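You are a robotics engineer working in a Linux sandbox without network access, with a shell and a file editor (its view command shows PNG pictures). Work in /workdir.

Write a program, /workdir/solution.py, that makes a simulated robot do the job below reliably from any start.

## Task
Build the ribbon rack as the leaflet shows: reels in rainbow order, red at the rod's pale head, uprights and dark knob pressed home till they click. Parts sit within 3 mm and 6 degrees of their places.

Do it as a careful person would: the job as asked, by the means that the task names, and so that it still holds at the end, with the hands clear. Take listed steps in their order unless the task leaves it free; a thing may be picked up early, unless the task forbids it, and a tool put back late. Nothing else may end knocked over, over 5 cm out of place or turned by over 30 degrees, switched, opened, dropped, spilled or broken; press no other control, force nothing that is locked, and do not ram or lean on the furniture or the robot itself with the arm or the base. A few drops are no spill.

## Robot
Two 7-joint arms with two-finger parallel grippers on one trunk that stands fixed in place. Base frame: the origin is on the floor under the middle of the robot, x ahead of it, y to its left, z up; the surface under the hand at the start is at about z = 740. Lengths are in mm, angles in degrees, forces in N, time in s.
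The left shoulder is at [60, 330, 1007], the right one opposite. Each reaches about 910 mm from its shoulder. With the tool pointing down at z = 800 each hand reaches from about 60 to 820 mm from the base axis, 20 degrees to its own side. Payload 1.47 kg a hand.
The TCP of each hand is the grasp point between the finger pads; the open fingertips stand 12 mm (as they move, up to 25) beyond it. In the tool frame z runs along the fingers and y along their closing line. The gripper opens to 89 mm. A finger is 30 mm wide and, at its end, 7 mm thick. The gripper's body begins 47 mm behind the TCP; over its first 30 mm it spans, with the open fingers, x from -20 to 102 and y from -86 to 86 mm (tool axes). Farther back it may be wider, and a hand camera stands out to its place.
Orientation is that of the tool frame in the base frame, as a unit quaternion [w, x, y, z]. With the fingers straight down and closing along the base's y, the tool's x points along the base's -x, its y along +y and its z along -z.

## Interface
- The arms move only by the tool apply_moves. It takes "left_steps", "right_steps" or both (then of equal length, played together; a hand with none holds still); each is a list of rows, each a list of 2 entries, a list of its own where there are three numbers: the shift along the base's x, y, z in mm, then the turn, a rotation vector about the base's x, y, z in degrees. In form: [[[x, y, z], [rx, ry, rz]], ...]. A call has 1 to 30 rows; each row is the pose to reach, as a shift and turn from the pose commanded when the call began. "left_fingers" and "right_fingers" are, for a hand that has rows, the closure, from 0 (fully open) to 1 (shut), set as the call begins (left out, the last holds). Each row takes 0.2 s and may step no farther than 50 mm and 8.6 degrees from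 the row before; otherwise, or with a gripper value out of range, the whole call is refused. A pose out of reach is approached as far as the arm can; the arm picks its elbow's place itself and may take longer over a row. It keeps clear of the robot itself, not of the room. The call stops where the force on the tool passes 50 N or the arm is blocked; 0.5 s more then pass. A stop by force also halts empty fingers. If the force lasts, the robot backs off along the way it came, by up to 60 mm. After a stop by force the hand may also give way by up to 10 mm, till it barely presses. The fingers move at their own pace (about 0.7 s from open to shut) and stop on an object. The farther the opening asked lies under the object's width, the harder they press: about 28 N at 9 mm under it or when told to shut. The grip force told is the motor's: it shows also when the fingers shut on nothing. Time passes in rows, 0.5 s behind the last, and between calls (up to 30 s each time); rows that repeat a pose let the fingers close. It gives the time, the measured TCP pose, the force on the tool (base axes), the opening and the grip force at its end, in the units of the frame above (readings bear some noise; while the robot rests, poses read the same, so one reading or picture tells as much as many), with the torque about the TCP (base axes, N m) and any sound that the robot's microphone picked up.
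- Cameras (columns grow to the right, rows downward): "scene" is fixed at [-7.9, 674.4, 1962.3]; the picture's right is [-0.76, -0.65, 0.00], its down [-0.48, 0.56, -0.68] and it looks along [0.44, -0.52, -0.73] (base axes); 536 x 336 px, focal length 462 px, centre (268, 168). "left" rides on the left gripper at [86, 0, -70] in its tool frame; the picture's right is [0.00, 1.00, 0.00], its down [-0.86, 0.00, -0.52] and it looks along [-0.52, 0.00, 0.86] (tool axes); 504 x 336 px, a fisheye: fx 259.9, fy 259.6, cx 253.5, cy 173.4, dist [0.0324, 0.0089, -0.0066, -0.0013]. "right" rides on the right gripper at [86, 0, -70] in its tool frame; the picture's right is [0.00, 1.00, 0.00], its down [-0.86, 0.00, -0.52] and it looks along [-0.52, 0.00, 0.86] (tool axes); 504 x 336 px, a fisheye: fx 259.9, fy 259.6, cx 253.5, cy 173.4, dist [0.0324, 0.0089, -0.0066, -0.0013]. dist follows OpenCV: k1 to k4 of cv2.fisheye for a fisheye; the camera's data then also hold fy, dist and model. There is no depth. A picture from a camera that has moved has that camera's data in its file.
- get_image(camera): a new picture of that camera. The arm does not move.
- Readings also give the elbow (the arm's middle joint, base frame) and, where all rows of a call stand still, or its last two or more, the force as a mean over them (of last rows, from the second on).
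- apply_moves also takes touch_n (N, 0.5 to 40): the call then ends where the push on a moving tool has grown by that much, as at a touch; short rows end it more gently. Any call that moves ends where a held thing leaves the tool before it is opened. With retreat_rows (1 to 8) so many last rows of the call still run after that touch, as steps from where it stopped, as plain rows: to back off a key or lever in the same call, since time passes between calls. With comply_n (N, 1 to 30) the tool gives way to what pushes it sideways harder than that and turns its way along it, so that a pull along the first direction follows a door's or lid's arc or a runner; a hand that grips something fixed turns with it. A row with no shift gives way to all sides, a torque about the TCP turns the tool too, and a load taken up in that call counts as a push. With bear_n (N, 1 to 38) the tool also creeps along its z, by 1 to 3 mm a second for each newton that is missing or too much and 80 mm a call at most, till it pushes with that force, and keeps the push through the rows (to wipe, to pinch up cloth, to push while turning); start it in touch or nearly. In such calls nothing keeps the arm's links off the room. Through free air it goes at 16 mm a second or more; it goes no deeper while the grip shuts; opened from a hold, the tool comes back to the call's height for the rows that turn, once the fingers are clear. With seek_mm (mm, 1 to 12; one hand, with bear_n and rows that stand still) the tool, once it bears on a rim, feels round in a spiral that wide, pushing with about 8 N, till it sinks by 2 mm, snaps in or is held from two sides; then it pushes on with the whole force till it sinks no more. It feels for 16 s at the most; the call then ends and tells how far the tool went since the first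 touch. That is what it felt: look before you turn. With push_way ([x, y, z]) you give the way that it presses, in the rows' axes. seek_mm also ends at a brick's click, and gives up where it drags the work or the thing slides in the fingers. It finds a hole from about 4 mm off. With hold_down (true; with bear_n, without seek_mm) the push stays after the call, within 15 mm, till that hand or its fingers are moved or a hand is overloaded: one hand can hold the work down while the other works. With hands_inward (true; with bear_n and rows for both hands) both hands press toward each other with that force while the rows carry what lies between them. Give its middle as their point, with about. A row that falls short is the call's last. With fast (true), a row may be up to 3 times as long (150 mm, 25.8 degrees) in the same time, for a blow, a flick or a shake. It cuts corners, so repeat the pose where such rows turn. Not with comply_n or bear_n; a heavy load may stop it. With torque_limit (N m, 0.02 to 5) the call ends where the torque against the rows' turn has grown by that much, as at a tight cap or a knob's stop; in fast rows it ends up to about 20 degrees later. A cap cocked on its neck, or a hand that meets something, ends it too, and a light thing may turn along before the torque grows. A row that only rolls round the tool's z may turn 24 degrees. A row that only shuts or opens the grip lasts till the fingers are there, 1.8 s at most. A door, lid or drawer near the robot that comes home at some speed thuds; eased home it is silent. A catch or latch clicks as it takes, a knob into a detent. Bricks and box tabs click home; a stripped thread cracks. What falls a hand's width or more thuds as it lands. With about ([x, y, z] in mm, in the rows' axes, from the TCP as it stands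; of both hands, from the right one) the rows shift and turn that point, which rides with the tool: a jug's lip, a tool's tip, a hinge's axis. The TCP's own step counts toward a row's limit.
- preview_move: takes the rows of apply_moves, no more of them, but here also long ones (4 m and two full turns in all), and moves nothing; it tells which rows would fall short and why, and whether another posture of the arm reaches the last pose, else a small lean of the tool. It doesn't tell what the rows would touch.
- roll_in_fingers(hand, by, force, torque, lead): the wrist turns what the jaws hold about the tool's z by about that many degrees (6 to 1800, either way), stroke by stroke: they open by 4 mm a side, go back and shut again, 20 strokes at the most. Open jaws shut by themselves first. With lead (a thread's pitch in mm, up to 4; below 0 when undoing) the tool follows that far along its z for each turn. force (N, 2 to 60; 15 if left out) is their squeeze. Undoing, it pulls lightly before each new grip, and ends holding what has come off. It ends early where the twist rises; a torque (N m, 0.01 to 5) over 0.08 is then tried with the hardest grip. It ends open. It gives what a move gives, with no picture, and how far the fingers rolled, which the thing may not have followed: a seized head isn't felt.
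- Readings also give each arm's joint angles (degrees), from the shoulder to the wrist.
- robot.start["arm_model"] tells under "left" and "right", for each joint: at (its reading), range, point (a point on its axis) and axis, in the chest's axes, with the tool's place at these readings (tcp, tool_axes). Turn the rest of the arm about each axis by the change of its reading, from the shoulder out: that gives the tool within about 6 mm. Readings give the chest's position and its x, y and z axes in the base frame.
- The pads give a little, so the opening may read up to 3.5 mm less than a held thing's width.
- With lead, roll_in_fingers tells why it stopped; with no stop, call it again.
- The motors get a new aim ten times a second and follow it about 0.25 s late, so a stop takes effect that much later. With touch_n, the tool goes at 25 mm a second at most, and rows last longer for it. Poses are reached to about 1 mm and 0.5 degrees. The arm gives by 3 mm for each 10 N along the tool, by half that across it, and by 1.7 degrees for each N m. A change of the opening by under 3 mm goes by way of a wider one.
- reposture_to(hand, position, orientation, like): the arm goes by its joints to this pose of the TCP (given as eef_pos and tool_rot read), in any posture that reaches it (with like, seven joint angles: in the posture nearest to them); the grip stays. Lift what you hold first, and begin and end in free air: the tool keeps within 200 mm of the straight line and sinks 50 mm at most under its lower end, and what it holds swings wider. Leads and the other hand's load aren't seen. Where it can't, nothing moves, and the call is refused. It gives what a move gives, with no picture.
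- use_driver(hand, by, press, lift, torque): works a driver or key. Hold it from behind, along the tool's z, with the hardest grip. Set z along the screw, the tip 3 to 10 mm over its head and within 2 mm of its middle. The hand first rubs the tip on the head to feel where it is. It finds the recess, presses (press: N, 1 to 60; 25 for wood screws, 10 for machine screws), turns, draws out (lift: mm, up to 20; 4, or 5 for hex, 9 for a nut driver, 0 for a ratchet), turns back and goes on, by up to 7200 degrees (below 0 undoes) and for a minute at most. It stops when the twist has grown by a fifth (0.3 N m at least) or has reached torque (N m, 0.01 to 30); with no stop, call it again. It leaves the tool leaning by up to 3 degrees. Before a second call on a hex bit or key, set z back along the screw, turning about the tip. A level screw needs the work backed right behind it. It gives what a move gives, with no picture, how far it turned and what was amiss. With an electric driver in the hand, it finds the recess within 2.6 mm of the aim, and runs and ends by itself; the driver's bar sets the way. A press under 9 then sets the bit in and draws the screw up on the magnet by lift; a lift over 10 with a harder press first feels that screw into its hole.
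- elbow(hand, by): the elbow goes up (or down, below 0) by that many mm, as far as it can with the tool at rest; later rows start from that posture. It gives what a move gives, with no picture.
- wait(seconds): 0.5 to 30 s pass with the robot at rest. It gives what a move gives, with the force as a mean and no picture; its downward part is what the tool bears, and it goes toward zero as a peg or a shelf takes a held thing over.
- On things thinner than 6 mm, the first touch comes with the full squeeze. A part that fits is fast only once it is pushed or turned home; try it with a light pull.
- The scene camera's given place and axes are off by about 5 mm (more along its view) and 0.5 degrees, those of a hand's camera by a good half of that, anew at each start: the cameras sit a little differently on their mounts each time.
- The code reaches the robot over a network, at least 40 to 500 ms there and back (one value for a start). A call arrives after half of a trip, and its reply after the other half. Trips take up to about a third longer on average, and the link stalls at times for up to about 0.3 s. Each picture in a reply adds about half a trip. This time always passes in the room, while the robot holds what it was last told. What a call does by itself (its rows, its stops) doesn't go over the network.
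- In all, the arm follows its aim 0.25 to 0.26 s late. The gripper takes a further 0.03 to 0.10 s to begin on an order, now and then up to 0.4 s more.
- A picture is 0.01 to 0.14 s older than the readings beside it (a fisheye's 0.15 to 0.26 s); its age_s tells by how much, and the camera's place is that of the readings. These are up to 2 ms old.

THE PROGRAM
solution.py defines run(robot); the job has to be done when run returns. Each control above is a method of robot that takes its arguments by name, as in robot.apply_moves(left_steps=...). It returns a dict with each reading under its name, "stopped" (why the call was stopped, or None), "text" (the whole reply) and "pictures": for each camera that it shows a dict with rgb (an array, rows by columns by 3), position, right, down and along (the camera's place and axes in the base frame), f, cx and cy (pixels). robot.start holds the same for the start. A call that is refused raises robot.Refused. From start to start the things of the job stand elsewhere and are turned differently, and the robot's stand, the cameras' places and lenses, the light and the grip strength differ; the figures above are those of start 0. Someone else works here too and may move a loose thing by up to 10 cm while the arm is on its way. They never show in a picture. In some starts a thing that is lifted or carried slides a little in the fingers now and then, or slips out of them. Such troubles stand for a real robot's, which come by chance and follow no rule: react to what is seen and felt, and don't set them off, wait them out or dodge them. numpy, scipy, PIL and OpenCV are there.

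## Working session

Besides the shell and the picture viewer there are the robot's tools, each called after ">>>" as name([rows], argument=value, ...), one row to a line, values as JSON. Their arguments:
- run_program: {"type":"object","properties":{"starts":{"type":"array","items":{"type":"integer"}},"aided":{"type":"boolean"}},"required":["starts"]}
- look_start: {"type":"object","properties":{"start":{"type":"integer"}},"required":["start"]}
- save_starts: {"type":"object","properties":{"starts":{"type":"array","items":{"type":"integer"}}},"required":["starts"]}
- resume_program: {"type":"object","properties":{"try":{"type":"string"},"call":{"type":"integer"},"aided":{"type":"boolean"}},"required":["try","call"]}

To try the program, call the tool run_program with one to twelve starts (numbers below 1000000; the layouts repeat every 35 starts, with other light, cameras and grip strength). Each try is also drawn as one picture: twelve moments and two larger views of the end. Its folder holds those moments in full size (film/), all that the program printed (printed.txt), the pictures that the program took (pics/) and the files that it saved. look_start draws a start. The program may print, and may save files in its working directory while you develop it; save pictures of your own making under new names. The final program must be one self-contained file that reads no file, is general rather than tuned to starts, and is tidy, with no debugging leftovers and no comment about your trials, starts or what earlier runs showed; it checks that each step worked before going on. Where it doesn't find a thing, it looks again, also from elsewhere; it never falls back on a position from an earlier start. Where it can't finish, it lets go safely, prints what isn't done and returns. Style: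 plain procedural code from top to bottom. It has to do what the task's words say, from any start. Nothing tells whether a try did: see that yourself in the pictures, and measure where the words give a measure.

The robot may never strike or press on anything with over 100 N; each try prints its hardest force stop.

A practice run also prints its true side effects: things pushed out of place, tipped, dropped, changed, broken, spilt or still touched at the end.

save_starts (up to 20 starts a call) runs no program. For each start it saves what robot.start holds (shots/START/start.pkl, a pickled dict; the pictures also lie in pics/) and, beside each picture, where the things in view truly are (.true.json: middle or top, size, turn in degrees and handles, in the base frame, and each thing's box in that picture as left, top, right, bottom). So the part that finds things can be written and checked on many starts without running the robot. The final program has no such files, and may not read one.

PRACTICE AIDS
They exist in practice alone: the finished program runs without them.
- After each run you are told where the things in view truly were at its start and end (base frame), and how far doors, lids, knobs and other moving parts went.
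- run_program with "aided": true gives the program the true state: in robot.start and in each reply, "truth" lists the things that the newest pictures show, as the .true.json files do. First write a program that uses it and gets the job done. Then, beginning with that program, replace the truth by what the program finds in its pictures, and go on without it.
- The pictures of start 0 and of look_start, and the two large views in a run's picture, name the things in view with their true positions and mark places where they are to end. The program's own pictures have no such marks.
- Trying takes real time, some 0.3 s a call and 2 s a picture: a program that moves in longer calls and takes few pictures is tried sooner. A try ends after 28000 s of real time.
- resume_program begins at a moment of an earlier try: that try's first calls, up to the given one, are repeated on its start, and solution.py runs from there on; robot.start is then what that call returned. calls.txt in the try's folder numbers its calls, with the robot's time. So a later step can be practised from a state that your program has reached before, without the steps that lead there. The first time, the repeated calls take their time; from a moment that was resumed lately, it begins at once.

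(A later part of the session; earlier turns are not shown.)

```bash
cd /workdir; cat src/c_arm.py src/dev.py
```

```text
# ---------------------------------------------------------------- the arms' postures

SEEDS = np.array([[swing, 15, -swing / 2, 110, roll, 55, spin]
                  for swing in (-35, 10, 45) for roll, spin in ((-70, -60), (-70, 90), (0, 0), (70, -90), (70, 60))], float)
BALL_RADII = np.array([75, 60, 62, 68, 72, 48, 48, 52, 55, 68, 42, 28.0])


def arm_pose(hand, joints):
    """The tool's place and axes, and the joints' points and axes, for rows of joint angles."""
    model = ROBOT["model"][hand]
    R = np.tile(ROBOT["chest"][:3, :3], (len(joints), 1, 1))
    shift = np.tile(ROBOT["chest"][:3, 3], (len(joints), 1))
    points, axes = [], []
    for axis, point, angle in zip(unit(np.array(model["axis"])), model["point"], np.radians(joints - model["at"]).T):
        points.append(R @ point + shift)
        axes.append(R @ axis)
        cross = np.cross(np.eye(3), axis)
        R = R @ (np.eye(3) + np.multiply.outer(np.sin(angle), cross) + np.multiply.outer(1 - np.cos(angle), cross @ cross))
        shift = points[-1] - R @ point
    return R @ model["tcp"] + shift, R @ np.array(model["tool_axes"]).T, np.stack(points, 1), np.stack(axes, 1)


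def solve_arm(hand, goals, joints, rounds=40):
    """Joint angles that reach the goals, from those given on; and by how much each misses."""
    low, high = np.array(ROBOT["model"][hand]["range"]).T
    for i in range(rounds):
        place, R, points, axes = arm_pose(hand, joints)
        miss = np.c_[(goals[:, :3, 3] - place) / 300, Rotation.from_matrix(goals[:, :3, :3] @ R.transpose(0, 2, 1)).as_rotvec()]
        rates = np.concatenate([np.cross(axes, place[:, None] - points) / 300, axes], 2)
        damping = np.eye(6) * (1e-2 if i < rounds // 2 else 2e-4)
        step = (rates @ np.linalg.solve(rates.transpose(0, 2, 1) @ rates + damping, miss[..., None]))[..., 0]
        step *= np.minimum(1, 0.35 / (np.abs(step).max(1, keepdims=True) + 1e-9))
        joints = np.clip(joints + np.degrees(step), low + 5, high - 5)
    return joints, 300 * length(miss)


def arm_balls(hand, joints):
    """The middles of the balls that hold the arm from the elbow on, and then the gripper."""
    place, R, points, _ = arm_pose(hand, joints)
    elbow, wrist = points[:, 3], points[:, 5]
    on_tool = [(0, 0, -165), (0, 0, -205), (0, 0, -245), (0, 0, -275), (0, 0, -85), (0, 0, -10), (90, 0, -82)]
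    return np.stack([elbow + share * (wrist - elbow) for share in (0, 0.3, 0.55, 0.8, 1)] + [place + R @ point for point in on_tool], 1)


def other_hand(hand):
    return HANDS[hand == "left"]


def obstacles(without=()):
    return [item for name, item in WORLD.items() if name not in without]


def arm_room(hand, joints, without=()):
    """The least gap between the arm and the things, or the other arm, for rows of joint angles."""
    balls, other = arm_balls(hand, joints), other_hand(hand)
    room = distance(balls[:, :9].reshape(-1, 3), obstacles(without), 140.0).reshape(-1, 9) - BALL_RADII[:9]
    apart = length(balls[:, :, None] - arm_balls(other, joints_of(other)[None])[0]) - BALL_RADII[:, None] - BALL_RADII
    return room.min(1) if "other arm" in without else np.minimum(room.min(1), apart.min((1, 2)))


def posture_cost(hand, joints, without=()):
    """Low for a high elbow, a bent arm, joints far from their ends and room all round."""
    low, high = np.array(ROBOT["model"][hand]["range"]).T
    spare = np.minimum(joints - low, high - joints)
    points = arm_pose(hand, joints)[2]
    shoulder, elbow, wrist = points[:, 0], points[:, 3], points[:, 5]
    swivel = np.degrees(np.arcsin(np.abs((unit(np.cross(Z, wrist - shoulder)) * unit(np.cross(
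        unit(wrist - shoulder), np.cross(elbow - shoulder, unit(wrist - shoulder))))).sum(1)).clip(0, 1)))
    room = arm_room(hand, joints, without)
    return (swivel / 12 + (np.maximum(0, 30 - spare) ** 2).sum(1) / 60 + np.maximum(0, 62 - joints[:, 3]) ** 2 / 50
            + np.maximum(0, joints[:, 3] - 145) / 3 + np.maximum(0, 25 - joints[:, 5]) / 10
            + np.maximum(0, shoulder[:, 2] + 80 - elbow[:, 2]) / 15 + np.abs(joints[:, [2, 4, 6]]).sum(1) / 150
            + np.maximum(0, 40 - room) ** 2 / 100 + 1000 * (room < 0))


def postures(hand, goals, without=()):
    """The best joint angles for each goal, and their costs; over 1000 where there are none."""
    goals = np.array(goals)
    joints, miss = solve_arm(hand, np.repeat(goals, len(SEEDS), 0), np.tile(SEEDS, (len(goals), 1)))
    costs = np.full(len(joints), 2000.0)
    if (miss < 1).any():
        costs[miss < 1] = posture_cost(hand, joints[miss < 1], without)
    best = costs.reshape(len(goals), -1).argmin(1) + len(SEEDS) * np.arange(len(goals))
    return joints[best], costs[best]


def hand_room(tools, gap, without=()):
    """The least gaps of the fingers, and of the rest of the hand, to the things, for tool poses."""
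    tools = np.array(tools)
    rooms = []
    for points in (skin(finger_solids(gap), 6), skin(hand_solids(gap), 13)):
        placed = np.einsum("nij,kj->nki", tools[:, :3, :3], points) + tools[:, None, :3, 3]
        rooms.append(distance(placed.reshape(-1, 3), obstacles(without), 30.0).reshape(len(tools), -1).min(1))
    return rooms


# ---------------------------------------------------------------- moving

def call(name, **arguments):
    reply = getattr(ROBOT["link"], name)(**arguments)
    if "left_eef_pos" in reply:
        ROBOT["readings"] = reply
        for hand in HANDS:
            if ROBOT[hand]["load"]:
                WORLD[ROBOT[hand]["load"]]["T"] = tool_of(hand) @ ROBOT[hand]["grip"]
    return reply


def reading(hand, what):
    return np.array(ROBOT["readings"][hand + "_" + what], float)


def tool_of(hand):
    return pose(reading(hand, "eef_pos") + ROBOT[hand]["offset"], Rotation.from_quat(np.roll(reading(hand, "tool_rot"), -1)).as_matrix())


def place_of(hand):
    return tool_of(hand)[:3, 3]


def joints_of(hand):
    return reading(hand, "joint angles")


def gap_of(hand):
    return float(reading(hand, "finger_gap"))


def move(hand, shift=(0, 0, 0), rotation=(0, 0, 0), stride=30.0, rest=0, gap=None, **options):
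    """Shifts and turns the tool along a straight line; gives the reply."""
    shift, rotation = np.array(shift, float), np.array(rotation, float)
    count = int(np.clip(np.ceil(max(length(shift) / stride, length(rotation) / 6)), 1, 30 - rest))
    shares = [(i + 1) / count for i in range(count)] + [1] * rest
    options[hand + "_steps"] = [[(shift * share).tolist(), (rotation * share).tolist()] for share in shares]
    if gap is not None:
        options[hand + "_fingers"] = float(np.clip(1 - gap / OPEN, 0, 1))
    reply = call("apply_moves", **options)
    aim, share = ROBOT[hand]["aim"], 1.0
    if reply["stopped"] and length(shift) > 0:
        share = np.clip((place_of(hand) - aim[:3, 3]) @ shift / (shift @ shift), 0, 1)
    aim = pose(aim[:3, 3] + share * shift, twist(share * rotation) @ aim[:3, :3])
    lost = "bear_n" in options or "measured one" in reply["text"] or length(aim[:3, 3] - place_of(hand)) > 5
    ROBOT[hand]["aim"] = tool_of(hand) if lost else aim
    return reply


def move_to(hand, goal, **options):
    """Moves the tool to a pose; a turn that is within the arm's own error is left out."""
    aim = ROBOT[hand]["aim"]
    rotation = turn_between(aim, goal)
    return move(hand, goal[:3, 3] - aim[:3, 3], rotation * (length(rotation) > 0.3), **options)


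def settle(hand, goal, tolerance, free=np.zeros(3)):
    """Corrects the tool's place by its readings; a miss along the free way does not count."""
    for _ in range(6):
        miss = goal[:3, 3] - place_of(hand)
        if length(miss - free * (miss @ free)) < tolerance:
            break
        move(hand, 0.7 * miss)


def set_fingers(hand, gap):
    move(hand, rest=3, gap=gap)
    return gap_of(hand)


def path_room(hand, start, end, without):
    """The least gap round arm, hand and load while the joints turn evenly from start to end."""
    joints = np.linspace(start, end, 16)[1:-1]
    tools = [pose(place, R) for place, R in zip(*arm_pose(hand, joints)[:2])]
    rooms = [arm_room(hand, joints, without).min(), np.min(hand_room(tools, gap_of(hand), without))]
    load = ROBOT[hand]["load"]
    if load:
        points = carry(ROBOT[hand]["grip"], skin(WORLD[load]["solids"], 15))
        rooms.append(distance(np.concatenate([carry(T, points) for T in tools]), obstacles(without), 30.0).min())
    return min(rooms)


def swing(hand, goal, joints):
    """One move by the joints; tells whether the tool got there."""
    orientation = np.roll(Rotation.from_matrix(goal[:3, :3]).as_quat(), 1)
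    try:
        reply = call("reposture_to", hand=hand, position=(goal[:3, 3] - ROBOT[hand]["offset"]).tolist(), orientation=orientation.tolist(), like=joints.tolist())
    except ROBOT["link"].Refused:
        return False
    arrived = not reply["stopped"] and length(place_of(hand) - goal[:3, 3]) < 5
    ROBOT[hand]["aim"] = goal if arrived else tool_of(hand)
    return arrived


def home_pose(hand):
    """A place for the hand high up on its own side, before the board."""
    side = 1 if hand == "left" else -1
    return shifted(pointing(0, 5), (400, 300 * side, 1040))


def travel(hand, goal, joints=None):
    """Takes the tool through free air to a pose, by way of a higher one where the direct way is tight."""
    load = ROBOT[hand]["load"]
    without = [load] if load else []
    if joints is None:
        (joints,), (cost,) = postures(hand, [goal], without)
        if cost > 1000:
            raise Trouble("the %s hand cannot reach where it has to go" % hand)
    joints = solve_arm(hand, goal[None], joints[None], 16)[0][0]
    for _ in range(3):
        now, here = joints_of(hand), tool_of(hand)
        routes = [[(goal, joints)]]
        if path_room(hand, now, joints, without) < 25 or length(joints - now) > 200:
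            middle = (now + joints) / 2
            place, R = (part[0] for part in arm_pose(hand, middle[None])[:2])
            height = max(here[2, 3], goal[2, 3], place[2])
            stops = [pose((place[0] - back, place[1], height + up), R) for back, up in ((0, 40), (50, 80), (120, 120))] + [home_pose(hand)]
            ways, misses = solve_arm(hand, np.array(stops), np.array([middle] * 3 + [SEEDS[7]]))
            routes += [[(stop, way), (goal, joints)] for stop, way, miss in zip(stops, ways, misses) if miss < 1]
        def tightness(route):
            chain = [now] + [way for _, way in route]
            return 3 * len(route) - min(25, *(path_room(hand, a, b, without) for a, b in zip(chain, chain[1:])))
        for route in sorted(routes, key=tightness)[:3] if len(routes) > 1 else routes:
            if all(swing(hand, stop, way) for stop, way in route):
                return
            if load and not holding(hand):
                raise Trouble("the %s left the fingers" % load)
            if length(joints_of(hand) - now) > 3:
                break
        else:
            move(hand, Z * 40)
    raise Trouble("the %s hand did not get where it had to go" % hand)


def rise(hand, height):
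    """Lifts the tool straight up to that height above the board."""
    up = WORLD["board"]["T"][2, 3] + height - place_of(hand)[2]
    if up > 3:
        move(hand, Z * up)


def park(hand):
    if length(place_of(hand) - home_pose(hand)[:3, 3]) > 20:
        rise(hand, 150)
        travel(hand, home_pose(hand))


def holding(hand):
    return abs(gap_of(hand) - ROBOT[hand]["width"]) < 5


def look(*hands):
    """Pictures from the cameras of these hands, once the arms have come to rest."""
    call("wait", seconds=0.5)
    views = []
    for hand in hands:
        picture = call("get_image", camera=hand)["pictures"][hand]
        other = other_hand(hand)
        shapes = [{"T": tool_of(hand), "solids": finger_solids(gap_of(hand)) + hand_solids(gap_of(hand))[:3]},
                  {"T": tool_of(other), "solids": finger_solids(gap_of(other)) + hand_solids(gap_of(other))
                   + [block((-45, 45), (-45, 45), (-320, -150))]}]
        views.append(make_view(hand, picture, shapes))
    return views


def looking_at(place, far, azimuth, tilt, above):
    """The tool pose that has the place so many degrees above the middle of the picture."""
    T = pointing(azimuth, tilt)
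    sight = twist(Y * (above - 31.3)) @ Z
    return shifted(T, place - T[:3, :3] @ (np.array([86, 0, -70]) + far * sight))


def aim_camera(hand, place, far, azimuths, tilts, above=0):
    """Turns the camera on a place, from the best of these directions; tells whether the arm reaches one."""
    goals = [looking_at(place, far + more, azimuth, tilt, above) for more in (0, 40) for azimuth in azimuths for tilt in tilts]
    if any(length(goal[:3, 3] - place_of(hand)) < 15 and length(turn_between(goal, tool_of(hand))) < 5 for goal in goals):
        return True
    joints, costs = postures(hand, goals)
    costs += 0.5 * np.arange(len(goals)) + 2 * np.maximum(0, 28 - np.minimum(*hand_room(goals, gap_of(hand))))
    if costs.min() < 1000:
        travel(hand, goals[costs.argmin()], joints[costs.argmin()])
    return costs.min() < 1000


def connect(robot):
    WORLD.clear()
    start = robot.start
    ROBOT.update(link=robot, readings=start, model=start["arm_model"],
                 chest=pose(start["chest position"], np.array(start["chest axes"]).T))
    for hand in HANDS:
        ROBOT[hand] = {"mount": pose(), "offset": np.zeros(3), "load": None, "grip": None, "width": OPEN}
        ROBOT[hand]["aim"] = tool_of(hand)


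# ================================================================ development only
import pickle as _pk, time as _tm, sys as _sys
np.set_printoptions(precision=2, suppress=True, linewidth=200)
DEV = {'n': 0, 'calls': 0, 'truth': {}}
_call, _make_view = call, make_view
def call(name, **kw):
    r = _call(name, **kw)
    DEV['calls'] += 1
    t = [l for l in r['text'].split('\n') if not l.startswith(('left_', 'right_', 'left j', 'right j', 'clock', 'chest', 'truth', 'taken'))]
    if name != 'get_image' and (t or r['stopped']): note('   <%d' % DEV['calls'], name, ' | '.join(t)[:400], '||', r['stopped'] if r['stopped'] and r['stopped'] not in r['text'] else '')
    if r.get('truth'): DEV['truth'] = r['truth']
    return r
def make_view(hand, picture, hands):
    v = _make_view(hand, picture, hands)
    v['id'] = DEV['calls']
    if 'link' in ROBOT and ROBOT['link'] is not None:
        _pk.dump(dict(hand=hand, picture=picture, hands=hands, truth=DEV['truth'], state=dev_state()), open('v%03d.pkl' % DEV['calls'], 'wb'))
    return v
def dev_state():
    return dict(calls=DEV['calls'], world={k: dict(v) for k, v in WORLD.items()}, robot={k: (dict(v) if k in HANDS else v) for k, v in ROBOT.items() if k not in ('link', 'readings', 'views')},
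                readings={k: v for k, v in ROBOT['readings'].items() if k != 'pictures'})
def dev_load(st):
    WORLD.clear(); WORLD.update(st['world']); ROBOT.update(st['robot'])
    for h in HANDS: ROBOT[h].setdefault('offset', np.zeros(3))
    for w in WORLD.values():
        if w['kind'] in SOLIDS: w['solids'] = SOLIDS[w['kind']]
def dev_pose(T):
    return '%s x%s z%s' % (T[:3, 3].round(1), T[:3, 0].round(3).tolist(), T[:3, 2].round(3).tolist())
def note(*a):
    with open('log.txt', 'a') as f: print('[%d]' % DEV['calls'], *a, file=f)
def dev_save(tag):
    note('== saved', tag)
    _pk.dump(dev_state(), open('state_%s.pkl' % tag, 'wb'))
def dev_force(hand):
    return 'F%s T%s gap %.1f' % (reading(hand, 'wrist_force'), reading(hand, 'ft_torque'), gap_of(hand))
def dev_rel(name, ref='base'):
    T = inverse(WORLD[ref]['T']) @ WORLD[name]['T']
    return '%s %s rot%s' % (name, T[:3, 3].round(2), turn_between(pose(), T).round(1))
def dev_resume(robot, blob):
    import base64, zlib
    st = _pk.loads(zlib.decompress(base64.b64decode(blob)))
    dev_load(st); ROBOT.update(link=robot, readings=robot.start if 'left_eef_pos' in robot.start else st['readings']); DEV['calls'] = st['calls']
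```

```bash
cd /workdir; cat src/d_track.py src/e_grasp.py
```

```text
# ---------------------------------------------------------------- keeping track of the things

def riders(name):
    return [key for key, item in WORLD.items() if item.get("on") == name]


def relocate(name, T):
    """Gives a thing a new pose; what sits on it goes along."""
    change = T @ inverse(WORLD[name]["T"])
    for key in [name] + riders(name):
        WORLD[key]["T"] = change @ WORLD[key]["T"]


def levelled(item):
    """The pose of a thing; set exactly level if one of its axes is all but upright."""
    T = item["T"]
    axis = T[:3, np.abs(T[2, :3]).argmax()]
    axis = axis * np.sign(axis[2])
    if angle_between(axis, Z) > 3 or item["kind"] in ("rod", "upright"):
        return T
    return pose(T[:3, 3], twist(np.degrees(np.cross(axis, Z))) @ T[:3, :3])


def measure(views, name, slack, reaches=(6, 4, 3, 2, 1.5, 1.5)):
    """Refines the pose of a thing; tells whether the pictures show it there."""
    item = dict(WORLD[name])
    fit(views, [item], [slack], reaches, [name])
    score = quality(views, item, [name])
    note('measure', name, 'q %.2f' % score, 'by', item["T"][:3, 3] - WORLD[name]["T"][:3, 3], turn_between(WORLD[name]["T"], item["T"]))  #dev
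    if score > 0.55:
        relocate(name, item["T"])
    return score > 0.55


def survey_views(hands, attempt=0):
    """Pictures of the whole table; later attempts look from other places."""
    ahead, aside, tilt = ((500, 230, 28), (560, 330, 22), (430, 150, 36))[attempt % 3]
    for hand in hands:
        travel(hand, shifted(pointing(0, tilt), (ahead, 20 + aside * (1 if hand == "left" else -1), 1080)))
    return look(*hands)


def calibrate(hand, first):
    """Finds how the hand's camera sits on its mount, from views of the base from all sides."""
    side = 1 if hand == "left" else -1
    park(other_hand(hand))
    place = WORLD["base"]["T"][:3, 3] + (-30, 60 * side, 20)
    radial = heading(place - (60, 330 * side, 0))
    views = [first]
    for swing, tilts in ((-65 * side, (30, 40)), (0, (5, 15, 25)), (40 * side, (55, 45)), (65 * side, (30, 40))):
        if aim_camera(hand, place, 260, (radial + swing, radial + 0.8 * swing), tilts):
            views += look(hand)
    fit(views, [WORLD["base"]], [FREE], (9, 7, 5, 4, 3, 2, 1.5, 1.5), calibrate=True)
    scores = [edge_score([view], WORLD["base"]) for view in views]
    note('calibrate', hand, ROBOT[hand]["mount"][:3, 3], turn_between(pose(), ROBOT[hand]["mount"]), np.array(scores), dev_pose(WORLD["base"]["T"]))  #dev
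    if len(views) < 4 or min(scores) < 0.5:
        ROBOT[hand]["mount"] = pose()
        return None
    return views


def find_all(views):
    """Finds the parts that are not known yet; tells whether none is missing."""
    loose = [(name, name, None) for name in ("holder", "cradle")] + [(colour, "reel", colour) for colour in RAINBOW]
    for name, kind, colour in loose + [("knob", "knob", None)]:
        item = None if name in WORLD else search(views, name, kind, colour)
        if item:
            WORLD[name] = dict(item, T=levelled(item))
    if "holder" in WORLD and "upright 1" not in WORLD:
        for name, x in (("upright 1", -28), ("upright 2", 28)):
            WORLD[name] = dict(thing("upright", WORLD["holder"]["T"] @ pose((x, 0, 58))), on="holder")
    if "cradle" in WORLD and "rod" not in WORLD:
        rods = [dict(thing("rod", WORLD["cradle"]["T"] @ turn(Z, angle) @ pose((80, 0, 25.5))), on="cradle") for angle in (0, 180)]
        WORLD["rod"] = max(rods, key=lambda rod: max(colour_score(view, rod)[0] for view in views))
    return all(name in WORLD for name in RAINBOW + ("holder", "cradle", "knob"))


def survey():
    """Calibrates both cameras and finds the board and all parts."""
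    seen = {}
    for attempt in range(6):
        views = survey_views(HANDS, attempt)
        board = find_board(views)
        if board:
            set_room(board)
            base = search(views, "base", "base", least=0.25)
            if base:
                WORLD["base"] = base
                for hand, view in zip(HANDS, views):
                    seen[hand] = seen.get(hand) or calibrate(hand, view)
                if all(seen.values()):
                    break
    else:
        raise Trouble("the board and the base were not found")
    base = dict(WORLD["base"])
    fit(seen["left"], [base], [FREE], (3, 2, 1.5), ["base"])
    ROBOT["left"]["offset"] = np.clip(WORLD["base"]["T"][:3, 3] - base["T"][:3, 3], -2, 2)
    note('offset', ROBOT["left"]["offset"])  #dev
    set_room(find_board(views) or board)
    WORLD["base"]["T"] = levelled(WORLD["base"])
    for attempt in range(1, 5):
        if find_all(views + seen["left"][1:] + seen["right"][1:] if attempt == 1 else views):
            find_heaps(seen["left"] + seen["right"])
            [note(k, dev_pose(w["T"])) for k, w in WORLD.items() if w["kind"] not in ("table", "leaflet", "walls", "heap")]  #dev
            return
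        views = survey_views(HANDS, attempt)
    raise Trouble("not all parts were found")


# ---------------------------------------------------------------- taking and carrying parts

def grips_of(kind):
    """The ways to hold a part in its place on the rack: tool pose in the part's frame, width, cost."""
    def tool(azimuth, tilt, camera_under, place):
        return shifted(pointing(azimuth, tilt, camera_under), place)

    if kind == "base":
        return [(tool(azimuth, tilt, False, (x, 0, 47 + tilt / 8)), 44, tilt / 15 + abs(x) / 8)
                for azimuth in (0, 180) for tilt in (0, 15, 30) for x in (0, -25, 25)]
    if kind == "upright":
        return [(tool(azimuth, tilt, under, (0, 0, 11 + tilt / 10)), 12, tilt / 15 + 2 * (not under))
                for azimuth in (90, -90) for tilt in (0, 12, 24) for under in (False, True)]
    if kind == "reel":
        return [(turn(X, lean) @ tool(0, 40, True, (-15.5 - shallow, 0, 8)), 56, abs(lean) / 5 + shallow)
                for lean in (0, -7, 7, -14, 14) for shallow in (0, 4)]
    if kind == "knob":
        return [(turn(X, lean) @ tool(0, 40, True, (-21, 0, 11)), 30, abs(lean) / 10) for lean in (0, -15, 15, -30, 30)]
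    return [(turn(X, lean) @ tool(180, tilt, False, (-46, 0, 13)), 10, abs(lean) / 10 + abs(tilt - 30) / 10)
            for lean in (0, -15, 15) for tilt in (45, 30, 15)]


def symmetries_of(kind):
    flips = [pose(), turn(Z, 180)] if kind in ("base", "upright", "reel") else [pose()]
    return [flip @ turn(X, roll) for flip in flips for roll in range(0, 360, 360 if kind in ("base", "upright") else 10)]


def way_out(tool):
    """Up, as nearly as the fingers can go without moving sideways."""
    return unit(Z - tool[:3, 1] * tool[2, 1])


def room_cost(tools, gaps, without):
    """The cost of a tight fit of the hand at these poses; over 1000 where it would hit something."""
    ground = {name for name in ("board", "table", "base", "holder", "cradle")}
    cost = np.zeros(len(tools))
    for gap in gaps:
        fingers, hand = hand_room(tools, gap, without)
        loose = hand_room(tools, gap, list(without) + list(ground))[0]
        cost = np.maximum(cost, 1000 * (np.minimum(fingers, hand - 2) < 0.8) + np.maximum(0, 12 - hand) ** 2 / 8
                          + np.maximum(0, 7 - loose) ** 2 / 3 + np.maximum(0, 2.4 - fingers) * 4)
    return cost


def goal_costs(hand, name, goals):
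    """For each grip of a part, the cost of holding it at the goals."""
    grips = grips_of(WORLD[name]["kind"])
    costs = np.array([cost for _, _, cost in grips], float)
    for goal in goals:
        ends = [goal @ grip for grip, _, _ in grips]
        costs += postures(hand, ends, [name, "other arm"])[1]
        costs += [room_cost([end], [width + 8], [name])[0] for end, (_, width, _) in zip(ends, grips)]
    return costs


def plan_grasp(name, goals, hands):
    """The best hand and grip that both take the part where it lies and bring it to the goals."""
    item, plans = WORLD[name], []
    grips = grips_of(item["kind"])
    for hand, handicap in hands.items():
        end_costs = goal_costs(hand, name, goals)
        for k in [k for k in np.argsort(end_costs)[:8] if end_costs[k] < 1000]:
            if plans and end_costs[k] + handicap + 2 > min(plan[0] for plan in plans):
                break
            grip, width, _ = grips[k]
            tools = [item["T"] @ symmetry @ grip for symmetry in symmetries_of(item["kind"])]
            tools = [tool for tool in tools if tool[2, 2] < -0.3]
            if not tools:
                continue
            costs = np.maximum(room_cost(tools, [width, width + 16], [name]),
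                               room_cost([shifted(tool, 25 * way_out(tool)) for tool in tools], [width + 16], [name]))
            tools, costs = [tool for tool, cost in zip(tools, costs) if cost < 1000], costs[costs < 1000]
            if tools:
                joints, reach_costs = postures(hand, tools, [name])
                costs += reach_costs + end_costs[k] + handicap
                plans.append((costs.min(), hand, grip, width, tools[costs.argmin()], joints[costs.argmin()]))
    if not plans or min(plan[0] for plan in plans) > 1000:
        raise Trouble("no hand can take the %s where it lies" % name)
    note('plan', name, ['%.1f %s' % p[:2] for p in plans])  #dev
    return min(plans, key=lambda plan: plan[0])[1:]


def take(name, goals, hands):
    """Picks a part up; gives the hand that holds it."""
    for hand in HANDS:
        if ROBOT[hand]["load"] == name:
            return hand
    hand, grip, width, tool, joints = plan_grasp(name, goals, hands)
    WORLD[name]["T"] = tool @ inverse(grip)
    travel(hand, shifted(tool, 60 * way_out(tool)), joints)
    set_fingers(hand, width + 16)
    if not measure(look(hand), name, (5, 5, 5, 0.3, 0.3, 0.3)):
        raise Trouble("the %s is not where it was" % name)
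    tool = WORLD[name]["T"] @ grip
    move_to(hand, shifted(tool, 30 * way_out(tool)))
    move_to(hand, shifted(tool, 1.5 * way_out(tool)), touch_n=6)
    if length(place_of(hand) - tool[:3, 3]) > 6:
        raise Trouble("the fingers met something on the way to the %s" % name)
    settle(hand, tool, 1.3)
    note('at grasp', dev_force(hand), tool_of(hand)[:3, 3] - tool[:3, 3])  #dev
    grip = inverse(tool_of(hand)) @ WORLD[name]["T"]
    grip[:3, 3] -= Y * carry(grip, inverse(grip)[:3, 3] * X * (name == "rod"))[1]
    if abs(set_fingers(hand, max(0, width - 14)) - width + 1.5) > 4:
        raise Trouble("the fingers missed the %s" % name)
    note('closed', dev_force(hand), grip[:3, 3])  #dev
    WORLD[name].pop("on", None)
    ROBOT[hand].update(load=name, grip=grip, width=gap_of(hand))
    move(hand, 85 * way_out(tool), stride=15)
    note('lifted', dev_force(hand))  #dev
    check_hold(hand)
    return hand


def check_hold(hand):
    if not holding(hand):
        raise Trouble("the %s left the fingers" % ROBOT[hand]["load"])


def measure_load(hand, views):
    """Measures how the part lies in the fingers; it may have slid or turned there."""
    check_hold(hand)
    name, tool = ROBOT[hand]["load"], tool_of(hand)
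    known, results = WORLD[name]["T"], []
    ways = [-way_out(tool), tool[:3, 2], unit(tool[:3, 2] - tool[:3, 0]), unit(tool[:3, 2] + tool[:3, 0])]
    starts = [known] + [shifted(known, way * far) for way in ways for far in (7, 14, 21)]
    starts += [tool @ turn(Y, angle) @ inverse(tool) @ known for angle in (4, -4, 8, -8, 16, -16, 25, -25)]
    for start in starts:
        item = dict(WORLD[name], T=start)
        fit(views, [item], [(8, 8, 8, 5, 5, 5)], (8, 5, 3, 2, 1.5, 1.5), [name])
        results.append((quality(views, item, [name]), item["T"]))
        if results[-1][0] > 0.67:
            break
    score, T = max(results, key=lambda result: result[0])
    note('load', name, 'q %.2f' % score, len(results), 'by', T[:3, 3] - known[:3, 3], turn_between(known, T))  #dev
    if score < 0.5:
        raise Trouble("the %s cannot be made out in the fingers" % name)
    WORLD[name]["T"], ROBOT[hand]["grip"] = T, inverse(tool) @ T


def release(hand, gap, on="base"):
    name = ROBOT[hand]["load"]
    ROBOT[hand]["load"] = None
    WORLD[name]["on"] = on
    set_fingers(hand, gap)
```

```bash
cd /workdir; cat src/f_job.py src/t_x.py; cat tools/blob.py tools/show.py tools/off.py
```

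```text
# ---------------------------------------------------------------- the steps of the leaflet

def spot(x, up=0.0):
    """A pose on the rod's line of the rack, or above it."""
    return WORLD["base"]["T"] @ pose((x, 0, AXIS_HEIGHT + up))


def on_rack(name):
    """Where a part is, along the rack's axes, from the middle of the rod's line."""
    return carry(inverse(spot(0)), WORLD[name]["T"][:3, 3])


def along_rack():
    return WORLD["base"]["T"][:3, 0]


def tool_for(hand, goal):
    """The tool pose that brings the load to the goal."""
    return goal @ inverse(ROBOT[hand]["grip"])


def watch(hand, x, up, swings):
    """Points a hand's camera at the rack, from its own side, so many degrees off the rod's line."""
    side = 1 if hand == "left" else -1
    azimuths = [heading(-side * along_rack()) + side * swing for swing in swings]
    if gap_of(hand) < 80 and not ROBOT[hand]["load"]:
        set_fingers(hand, OPEN)
    if not aim_camera(hand, spot(x, up)[:3, 3], 215, azimuths, (55, 45), 18):
        raise Trouble("the %s hand cannot look at the rack" % hand)


def measure_both(hand):
    """Both cameras measure the base and the part that this hand holds."""
    views = look(hand, other_hand(hand))
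    check_hold(hand)
    if not measure(views, "base", LEVEL):
        raise Trouble("the base is not where it was")
    measure_load(hand, views)
    return views


def line_up(hand, goal, way):
    """Brings the load to the goal till it is on the line through it."""
    move_to(hand, tool_for(hand, goal), touch_n=6)
    settle(hand, tool_for(hand, goal), 0.55, way)


def press(hand, way, force, **options):
    """Presses the load on along the way; tells whether it clicked."""
    reply = move(hand, rest=3, bear_n=force, push_way=way.tolist(), **options)
    note('press', force, dev_rel(ROBOT[hand]["load"]), dev_force(hand))  #dev
    return "snap" in reply["text"] or "click" in reply["text"].split("heard:")[-1]


def fit_upright(name, side):
    x = SLOT_X * side
    hand = take(name, [spot(x)], {"left": 0})
    watch(other_hand(hand), x, 20, (35, 20, 50))
    travel(hand, tool_for(hand, spot(x, 65)))
    measure_both(hand)
    move_to(hand, tool_for(hand, spot(x, 36)))
    line_up(hand, spot(x, 19), Z)
    note(dev_rel(name))  #dev
    clicked = press(hand, -Z, 16, seek_mm=3) or press(hand, -Z, 26)
    release(hand, 30)
    move(hand, Z * 70)
    WORLD[name]["T"] = spot(x)
    views = look(hand, other_hand(hand))
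    measure(views, "base", LEVEL)
    measure(views, name, (3, 3, 3, 2, 2, 2))
    note(clicked, dev_rel(name))  #dev


def measure_reels(views):
    """Measures how far along the trough the reels stand."""
    for name in [name for name in RAINBOW if WORLD[name].get("on") == "base"]:
        measure(views, name, (3, 0.3, 0.5, 0.001, 0.5, 0.5), (4, 3, 2, 1.5))
        note(dev_rel(name))  #dev


def set_reel(name):
    """Stands a reel in the trough; the first two are pushed to their places by the next."""
    number = RAINBOW.index(name)
    final = min(14, 66 - REEL_PITCH * number)
    hand = take(name, [spot(final)], {"right": 0})
    watch(other_hand(hand), -20, 45, (35, 20, 50))
    travel(hand, tool_for(hand, spot(final - 10 * (number < 3), 80)))
    measure_reels(measure_both(hand)[1:])
    before = on_rack(RAINBOW[number - 1])[0] if number else final + 28.5
    x = max(before - 28.5, (before - 12.5 - (SLOT_X - 6)) / 2)
    line_up(hand, spot(x, 62), Z)
    press(hand, -Z, 3)
    if on_rack(name)[2] > 4:
        raise Trouble("the %s reel did not go down into the trough" % name)
    if 0 < number < 5:
        if final - x > 4:
            move_to(hand, tool_for(hand, spot(final - 3, 2.5)), touch_n=8)
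        settle(hand, tool_for(hand, spot(final, 2)), 0.8, Z)
        press(hand, -Z, 3)
    x = on_rack(name)[0]
    for other in RAINBOW[number::-1]:
        x = max(x + 25 * (other != name), on_rack(other)[0])
        WORLD[other]["T"] = spot(x)
    release(hand, 68)
    move(hand, Z * 85)


def fingertips_at(x, axes):
    """The tool pose that has the leading edge of the shut fingertips at x on the rod's line."""
    return pose(spot(x)[:3, 3] - axes @ (15, 0, finger_reach(0)), axes)


def thread_rod():
    mouth = SLOT_X + 6 + ROD_LENGTH
    hand = take("rod", [spot(mouth + 15), spot(mouth - 112)], {"left": 0})
    watch(other_hand(hand), 115, 5, (60, 45, 75))
    travel(hand, tool_for(hand, spot(mouth + 15, 55)))
    measure_both(hand)
    move_to(hand, tool_for(hand, spot(mouth + 12, 0.8)))
    measure_both(hand)
    line_up(hand, spot(mouth + 4, 0.8), along_rack())
    note(dev_rel("rod"))  #dev
    press(hand, -along_rack(), 4)
    measure_reels(measure_both(hand)[1:])
    note(dev_rel("rod"))  #dev
    move_to(hand, tool_for(hand, spot(mouth - 115, 0.6)), touch_n=5)
    note(dev_rel("rod"), dev_force(hand))  #dev
    release(hand, 50)
    views = look(hand, other_hand(hand))
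    measure(views, "base", LEVEL)
    measure(views, "rod", (3, 3, 3, 0.001, 2, 2))
    note(dev_rel("rod"))  #dev
    measure_reels(views[1:])
    axes = ROBOT[hand]["aim"][:3, :3]
    move_to(hand, fingertips_at(on_rack("rod")[0] + 16 + 12, axes))
    set_fingers(hand, 0)
    move_to(hand, fingertips_at(SLOT_X + 6 + 16, axes), touch_n=5)
    note('pushed', dev_force(hand), carry(inverse(spot(0)), carry(tool_of(hand), (15, 0, 25))))  #dev
    move(hand, along_rack() * 20 + Z * 20)
    WORLD["rod"]["T"] = spot(SLOT_X + 6, 0.5)
    views = look(hand, other_hand(hand))
    measure(views, "base", LEVEL)
    measure(views, "rod", (3, 3, 3, 0.001, 2, 2))
    note(dev_rel("rod"))  #dev
    measure_reels(views[1:])
    move(hand, Z * 60)


def fit_knob():
    home = SLOT_X + 6 - ROD_LENGTH + 1
    hand = take("knob", [spot(home), spot(home - 25)], {"right": 0})
    helper = other_hand(hand)
    watch(helper, -100, 25, (70, 55, 85))
    travel(hand, tool_for(hand, spot(home - 35, 45)))
    views = measure_both(hand)
    measure_reels(views[1:])
    axes = (WORLD["base"]["T"] @ pointing(180, 30))[:3, :3]
    set_fingers(helper, 0)
    travel(helper, shifted(fingertips_at(SLOT_X + 6 + 16 + 25, axes), Z * 60))
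    move_to(helper, fingertips_at(SLOT_X + 6 + 16 + 8, axes))
    move_to(helper, fingertips_at(SLOT_X + 6 + 16 + 1, axes), touch_n=3)
    move_to(hand, tool_for(hand, spot(home - 22, 0.5)))
    measure_both(hand)
    line_up(hand, spot(home - 14, 0.5), along_rack())
    note(dev_rel("knob"))  #dev
    clicked = press(hand, along_rack(), 14, seek_mm=3) or press(hand, along_rack(), 22)
    release(hand, 50)
    move(hand, -along_rack() * 25)
    move(hand, Z * 60)
    move(helper, along_rack() * 20 + Z * 20)
    views = look(hand, helper)
    measure(views, "base", LEVEL)
    measure(views, "rod", (3, 3, 3, 0.001, 2, 2))
    measure(views, "knob", (3, 3, 3, 0.001, 2, 2))
    note(clicked, dev_rel("rod"), dev_rel("knob"))  #dev
    move(helper, Z * 60)


def run(robot):
    dev_resume(robot, BLOB)
    park("right")
    watch("left", -20, 45, (35, 20, 50))
    for name in RAINBOW:
        set_reel(name)
    measure_reels(look("left"))
    dev_save('reels')  #dev
    park("right")
    thread_rod()
    dev_save('rod')  #dev
    fit_knob()
    dev_save('knob')  #dev
    park("right"); park("left")
# blob.py run what  -> src/blob.py ; what = view number or state tag
import sys,pickle,glob,zlib,base64
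d=glob.glob('/workdir/runs/%03d_*'%int(sys.argv[1]))
d=d[0] if len(sys.argv)<4 else [x for x in d if x.endswith('start'+sys.argv[3])][0]
w=sys.argv[2]
st=pickle.load(open(d+'/v%03d.pkl'%int(w),'rb'))['state'] if w.isdigit() else pickle.load(open(d+'/state_%s.pkl'%w,'rb'))
st.setdefault('calls',int(w) if w.isdigit() else 0)
st['readings']={k:v for k,v in st['readings'].items() if k not in('truth','text')}
open('/workdir/src/blob.py','w').write('\nBLOB = %r\n'%base64.b64encode(zlib.compress(pickle.dumps(st))))
print(d.split('/')[-1],'call',st['calls'])
import sys; sys.path.insert(0,'/workdir/tools')
from off import *
import cv2,numpy as np
g=load()
d=sys.argv[1]
if d.isdigit(): d=glob.glob('/workdir/runs/%03d_*'%int(d))[0]
scale=float(sys.argv[2]); cols=int(sys.argv[3]); ov=int(sys.argv[4])
ims=[]
for n in sys.argv[5:]:
    v=one_view(g,'%s/v%03d.pkl'%(d,int(n)))
    im=overlay(g,v,v['rgb'],g['WORLD'].values() if ov else [],scale); cv2.putText(im,n,(5,20),0,.7,(0,255,255),2); ims.append(im)
while len(ims)%cols: ims.append(ims[0]*0)
cv2.imwrite('/workdir/v/a.png',np.vstack([np.hstack(ims[i:i+cols]) for i in range(0,len(ims),cols)]))
import pickle,glob,sys,os,time
def load(*extra):
    g={}
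    src=''.join(open('/workdir/src/'+f).read() for f in ['a_shapes.py','b_vision.py','c_arm.py']+list(extra)+['dev.py'])
    open('/tmp/off_src.py','w').write(src)
    exec(compile(src,'/tmp/off_src.py','exec'),g); return g
class Fake:
    class Refused(Exception): pass
    def __init__(s,n): s.start=pickle.load(open(f'/workdir/shots/{n}/start.pkl','rb'))
def overlay(g,view,rgb,items,scale=3):
    import cv2,numpy as np
    im=cv2.resize(rgb[:,:,::-1],None,fx=scale,fy=scale,interpolation=cv2.INTER_CUBIC); im=(255*(im/255.)**.75).astype(np.uint8)
    for it in items:
        if it['kind'] in('table','walls','leaflet','heap'): continue
        P,_,m,w=g['match_edges'](view,it,g['neighbours'](it),2)
        for u,a,b in zip(g['project'](view,P),m,w):
            cv2.circle(im,tuple(np.round((u+.5)*scale-.5).astype(int).tolist()),1+(scale>3),(0,255,0) if abs(a)<.7 and b>.3 else (0,0,255),-1)
    return im
def run_views(g,d):
    """views of a run, with the state of the first"""
    out=[]
    for f in sorted(glob.glob(d+'/v*.pkl')):
        p=pickle.load(open(f,'rb'))
        if not out:
            g['dev_load'](p['state']); g['ROBOT']['link']=None; g['ROBOT']['readings']=p['state']['readings']
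        v=g['make_view'](p['hand'],p['picture'],p['hands'] if 'hands' in p else [{'T':p['tool'],'solids':g['finger_solids'](p['gap'])+g['hand_solids'](p['gap'])[:3]}]); v['rgb']=p['picture']['rgb']; v['id']=f[-7:-4]; v['p']=p
        out.append(v)
    return out
def one_view(g,f,state=True):
    p=pickle.load(open(f,'rb'))
    if state:
        g['dev_load'](p['state']); g['ROBOT']['link']=None; g['ROBOT']['readings']=p['state']['readings']
    v=g['make_view'](p['hand'],p['picture'],p['hands'] if 'hands' in p else [{'T':p['tool'],'solids':g['finger_solids'](p['gap'])+g['hand_solids'](p['gap'])[:3]}]); v['rgb']=p['picture']['rgb']; v['id']=f[-7:-4]; v['p']=p
    return v
```

```bash
cd /workdir; ls runs; cat runs/012*/log.txt; cat runs/012*/calls.txt | tail -20; ls runs/012*; cat runs/011*/log.txt | tail -80
```

```text
002_start1
004_start8
005_start8
006_start8
007_start0
007_start8
007_start9
008_start8
009_start8
010_start8
011_start8
012_start8
[86] plan red ['2.5 right']
[90] measure red q 0.92 by [-0.54  0.02  0.45] [-0.  0. -0.]
[92] at grasp F[ 0.5 -0.5  0.5] T[0.   0.   0.01] gap 72.1 [ 0.12 -1.07  0.02]
[93] closed F[-0.1  0.2  0.1] T[ 0.03 -0.01  0.02] gap 54.9 [-7.32  0.   15.37]
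[94] lifted F[ 0.4  0.8 -0.4] T[-0.02  0.    0.03] gap 54.9
[99] measure base q 0.79 by [-0.21 -0.05  0.34] [-0.    0.   -0.08]
[99] load red q 0.88 1 by [-0.09 -0.06  1.23] [-8.24 -0.01 -0.43]
[102] press 3 red [ 14.05  -0.47 114.46] rot[ 0.  -0.1 -0.2] F[ 0.3 -0.1 -0.8] T[-0.01 -0.01  0.04] gap 54.9
83 141.7 s apply_moves
84 145.2 s reposture_to
85 147.3 s apply_moves
86 152.1 s reposture_to
87 156.5 s reposture_to
88 158.2 s apply_moves
89 159.3 s wait
90 159.4 s get_image
91 160.4 s apply_moves
92 162.2 s apply_moves
93 164.0 s apply_moves
94 165.8 s apply_moves
95 168.3 s reposture_to
96 170.2 s reposture_to
97 171.3 s wait
98 171.4 s get_image
99 171.7 s get_image
100 173.7 s apply_moves
101 174.5 s apply_moves
102 175.9 s apply_moves
calls.txt
film
film.png
log.txt
pics
printed.txt
solution.py
v090.pkl
v098.pkl
v099.pkl
[126] measure yellow q 0.93 by [ 0.1  -0.41  0.  ] [-0.  0.  0.]
[128] at grasp F[1.2 0.3 0.7] T[ 0.03  0.   -0.01] gap 71.9 [0.76 0.84 0.54]
[129] closed F[-1.   0.7  0.5] T[ 0.01  0.   -0.02] gap 55.7 [-7.9   0.   15.56]
[130] lifted F[0.4 0.6 0.2] T[0.01 0.01 0.  ] gap 55.7
[135] measure base q 0.79 by [-0.06  0.03  0.32] [-0.    0.    0.04]
[135] load yellow q 0.88 1 by [ 0.12 -0.16 -1.11] [ 0.23  0.   -0.66]
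[135] measure red q 0.79 by [ 0.    0.23 -0.  ] [-0.24 -0.   -0.05]
[135] red [32.57 -0.   59.  ] rot[-0.   0.2 -0.1]
[135] measure orange q 0.81 by [ 0.    0.36 -0.  ] [ 0.04  0.   -0.03]
[135] orange [ 7.7 -0.  59. ] rot[-0. -0. -0.]
[137]    <137 apply_moves stopped in row 1 (right hand): the force on the tool changed by as much as was asked; the commanded pose now lies on the row's line, as far along as the tool got || 
[137] yellow [-16.77  -1.37 113.7 ] rot[-0.1 -0.   0.2] F[ 0.2 -0.4  0.9] T[ 0.02  0.01 -0.03] gap 55.7
[138]    <138 apply_moves stopped in row 1 (right hand): the force on the tool changed by as much as was asked; the commanded pose now lies on the row's line, as far along as the tool got || 
[138] yellow [-15.85  -1.47 114.04] rot[-0.1 -0.2  0.2] F[ 0.1 -0.6  0.7] T[0.04 0.02 0.  ] gap 55.7
[140] plan green ['10.3 right']
[144] measure green q 0.91 by [ 0.88  0.31 -0.41] [-0. -0. -0.]
[146] at grasp F[-0.1 -0.6 -0.3] T[ 0.01 -0.01  0.  ] gap 71.6 [0.77 1.57 0.32]
[147] closed F[-0.6  0.7  0. ] T[-0.03  0.   -0.02] gap 56.2 [-7.14  0.   15.9 ]
[148] lifted F[-0.7 -0.5 -0.5] T[0.04 0.   0.01] gap 56.2
[153] measure base q 0.82 by [ 0.07 -0.05 -0.38] [-0.    0.   -0.08]
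[153] load green q 0.88 1 by [ 0.09 -1.98 -1.31] [0.69 0.01 0.71]
[153] measure red q 0.79 by [-0.   -1.17 -0.01] [-0.23  0.   -0.06]
[153] red [32.98  0.   58.99] rot[-0.   0.2 -0.1]
[153] measure orange q 0.77 by [ 0.   -0.74  0.  ] [-0.    0.    0.04]
[153] orange [ 8.41 -0.   59.  ] rot[0. 0. 0.]
[153] measure yellow q 0.00 by [-0.   -1.71 -0.  ] [0.03 0.   0.02]
[153] yellow [-15.85  -0.    59.  ] rot[0. 0. 0.]
[155]    <155 apply_moves stopped in row 1 (right hand): the force on the tool changed by as much as was asked; the commanded pose now lies on the row's line, as far along as the tool got || 
[155] green [-14.07   0.38 114.73] rot[ 0.1 -0.1 -0. ] F[-0.1  0.   1. ] T[ 0.03 -0.02  0.  ] gap 56.2
[156]    <156 apply_moves stopped in row 1 (right hand): the force on the tool changed by as much as was asked; the commanded pose now lies on the row's line, as far along as the tool got || 
[156] green [-14.82   1.17 114.52] rot[-0.1 -0.4  0.1] F[-0.7 -0.2  1.8] T[ 0.   -0.03  0.02] gap 56.2
[158] plan blue ['5.1 right']
[162] measure blue q 0.91 by [-0.45  0.37  0.29] [-0.  0. -0.]
[164] at grasp F[-0.8  0.2 -0.5] T[ 0.01 -0.02 -0.01] gap 72.1 [-1.12  0.32 -2.12]
[165] closed F[-0.5 -0.1  1.6] T[-0.01 -0.04 -0.01] gap 55.4 [-4.82  0.   15.11]
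[166] lifted F[0.2 0.3 0.6] T[ 0.01 -0.01  0.03] gap 55.4
[171] measure base q 0.66 by [-0.33  0.09  0.33] [-0.    0.   -0.08]
[171] load blue q 0.91 1 by [-0.5   0.31  1.34] [-0.06  0.   -0.45]
[171] measure red q 0.21 by [-0.   -1.84 -0.  ] [ 0.03 -0.    0.02]
[171] red [60.18  0.   59.  ] rot[0. 0. 0.]
[171] measure orange q 0.00 by [-0.   -1.84 -0.  ] [ 0.03 -0.    0.01]
[171] orange [35.18  0.   59.  ] rot[0. 0. 0.]
[171] measure yellow q 0.00 by [ 0.   -1.76  0.  ] [ 0.05 -0.   -0.04]
[171] yellow [10.18  0.   59.  ] rot[0. 0. 0.]
[171] measure green q 0.00 by [-0.    1.49 -0.  ] [ 0.   -0.   -0.01]
[171] green [-14.82  -0.    59.  ] rot[0. 0. 0.]
[173] blue [-42.65  -0.09  58.94] rot[-0.1 -0.   0.1] F[0.3 0.7 2.4] T[ 0.07 -0.02 -0.02] gap 55.4
[174] blue [-39.08  -0.1   59.19] rot[-0.   0.2  0. ] F[-1.5 -1.2  3. ] T[ 0.04  0.01 -0.03] gap 55.4
[176] plan purple ['2.6 right']
[181] measure purple q 0.92 by [0.34 0.43 0.35] [-0. -0.  0.]
[183] at grasp F[-0.8 -0.1  0.3] T[-0.06  0.02  0.03] gap 71.5 [-0.65 -0.33  1.97]
[184] closed F[ 0.2  0.8 -0.9] T[ 0.    0.01 -0.03] gap 55.9 [-8.32  0.   17.3 ]
[185] lifted F[-0.4 -0.6 -1.2] T[0.02 0.   0.02] gap 55.9
[190] measure base q 0.67 by [ 0.22 -0.02 -0.54] [ 0.    0.   -0.04]
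[190] load purple q 0.87 1 by [-0.16 -0.98 -0.98] [ 1.2  -0.   -0.41]
[190] measure red q 0.12 by [ 0.    1.11 -0.  ] [-0.01  0.   -0.01]
[190] red [60.92  0.   59.  ] rot[0. 0. 0.]
[190] measure orange q 0.08 by [ 0.    0.53 -0.  ] [-0.01  0.   -0.01]
[190] orange [35.92  0.   59.  ] rot[0. 0. 0.]
[190] measure yellow q 0.00 by [0.01 0.39 0.  ] [ 0.03 -0.   -0.  ]
[190] yellow [10.92  0.   59.  ] rot[0. 0. 0.]
[190] measure green q 0.00 by [0.   0.21 0.  ] [-0.07  0.   -0.01]
[190] green [-14.08  -0.    59.  ] rot[0. 0. 0.]
[190] measure blue q 0.68 by [ 0.01 -0.55  0.  ] [-0.05  0.   -0.02]
[190] blue [-39.63  -0.01  59.  ] rot[ 0.  0. -0.]
[192]    <192 apply_moves stopped in row 1 (right hand): the force on the tool changed by as much as was asked; the commanded pose now lies on the row's line, as far along as the tool got || 
[192] purple [-63.3    0.13 115.1 ] rot[-0.  -0.2 -0.3] F[-0.6  0.5  0.2] T[0.03 0.   0.  ] gap 55.9
[197] measure red q 0.12 by [0.  0.5 0. ] [ 0.   -0.    0.01]
[197] red [61.7  0.  59. ] rot[0. 0. 0.]
[197] measure orange q 0.00 by [-0.   -0.22 -0.  ] [ 0. -0.  0.]
[197] orange [36.7  0.  59. ] rot[0. 0. 0.]
[197] measure yellow q 0.00 by [ 0.   -0.41  0.  ] [ 0.03 -0.    0.01]
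[197] yellow [11.7  0.  59. ] rot[0. 0. 0.]
[197] measure green q 0.00 by [-0.   -0.56  0.  ] [-0.04  0.   -0.  ]
[197] green [-13.3  -0.   59. ] rot[0. 0. 0.]
[197] measure blue q 0.68 by [ 0.01 -1.17  0.01] [-0.02  0.   -0.05]
[197] blue [-39.46  -0.01  59.01] rot[ 0.  0. -0.]
[197] measure purple q 0.00 by [-0.  -1.8  0. ] [ 0.04 -0.    0.01]
[197] purple [-63.3  -0.   59. ] rot[0. 0. 0.]
[197] == saved reels
```

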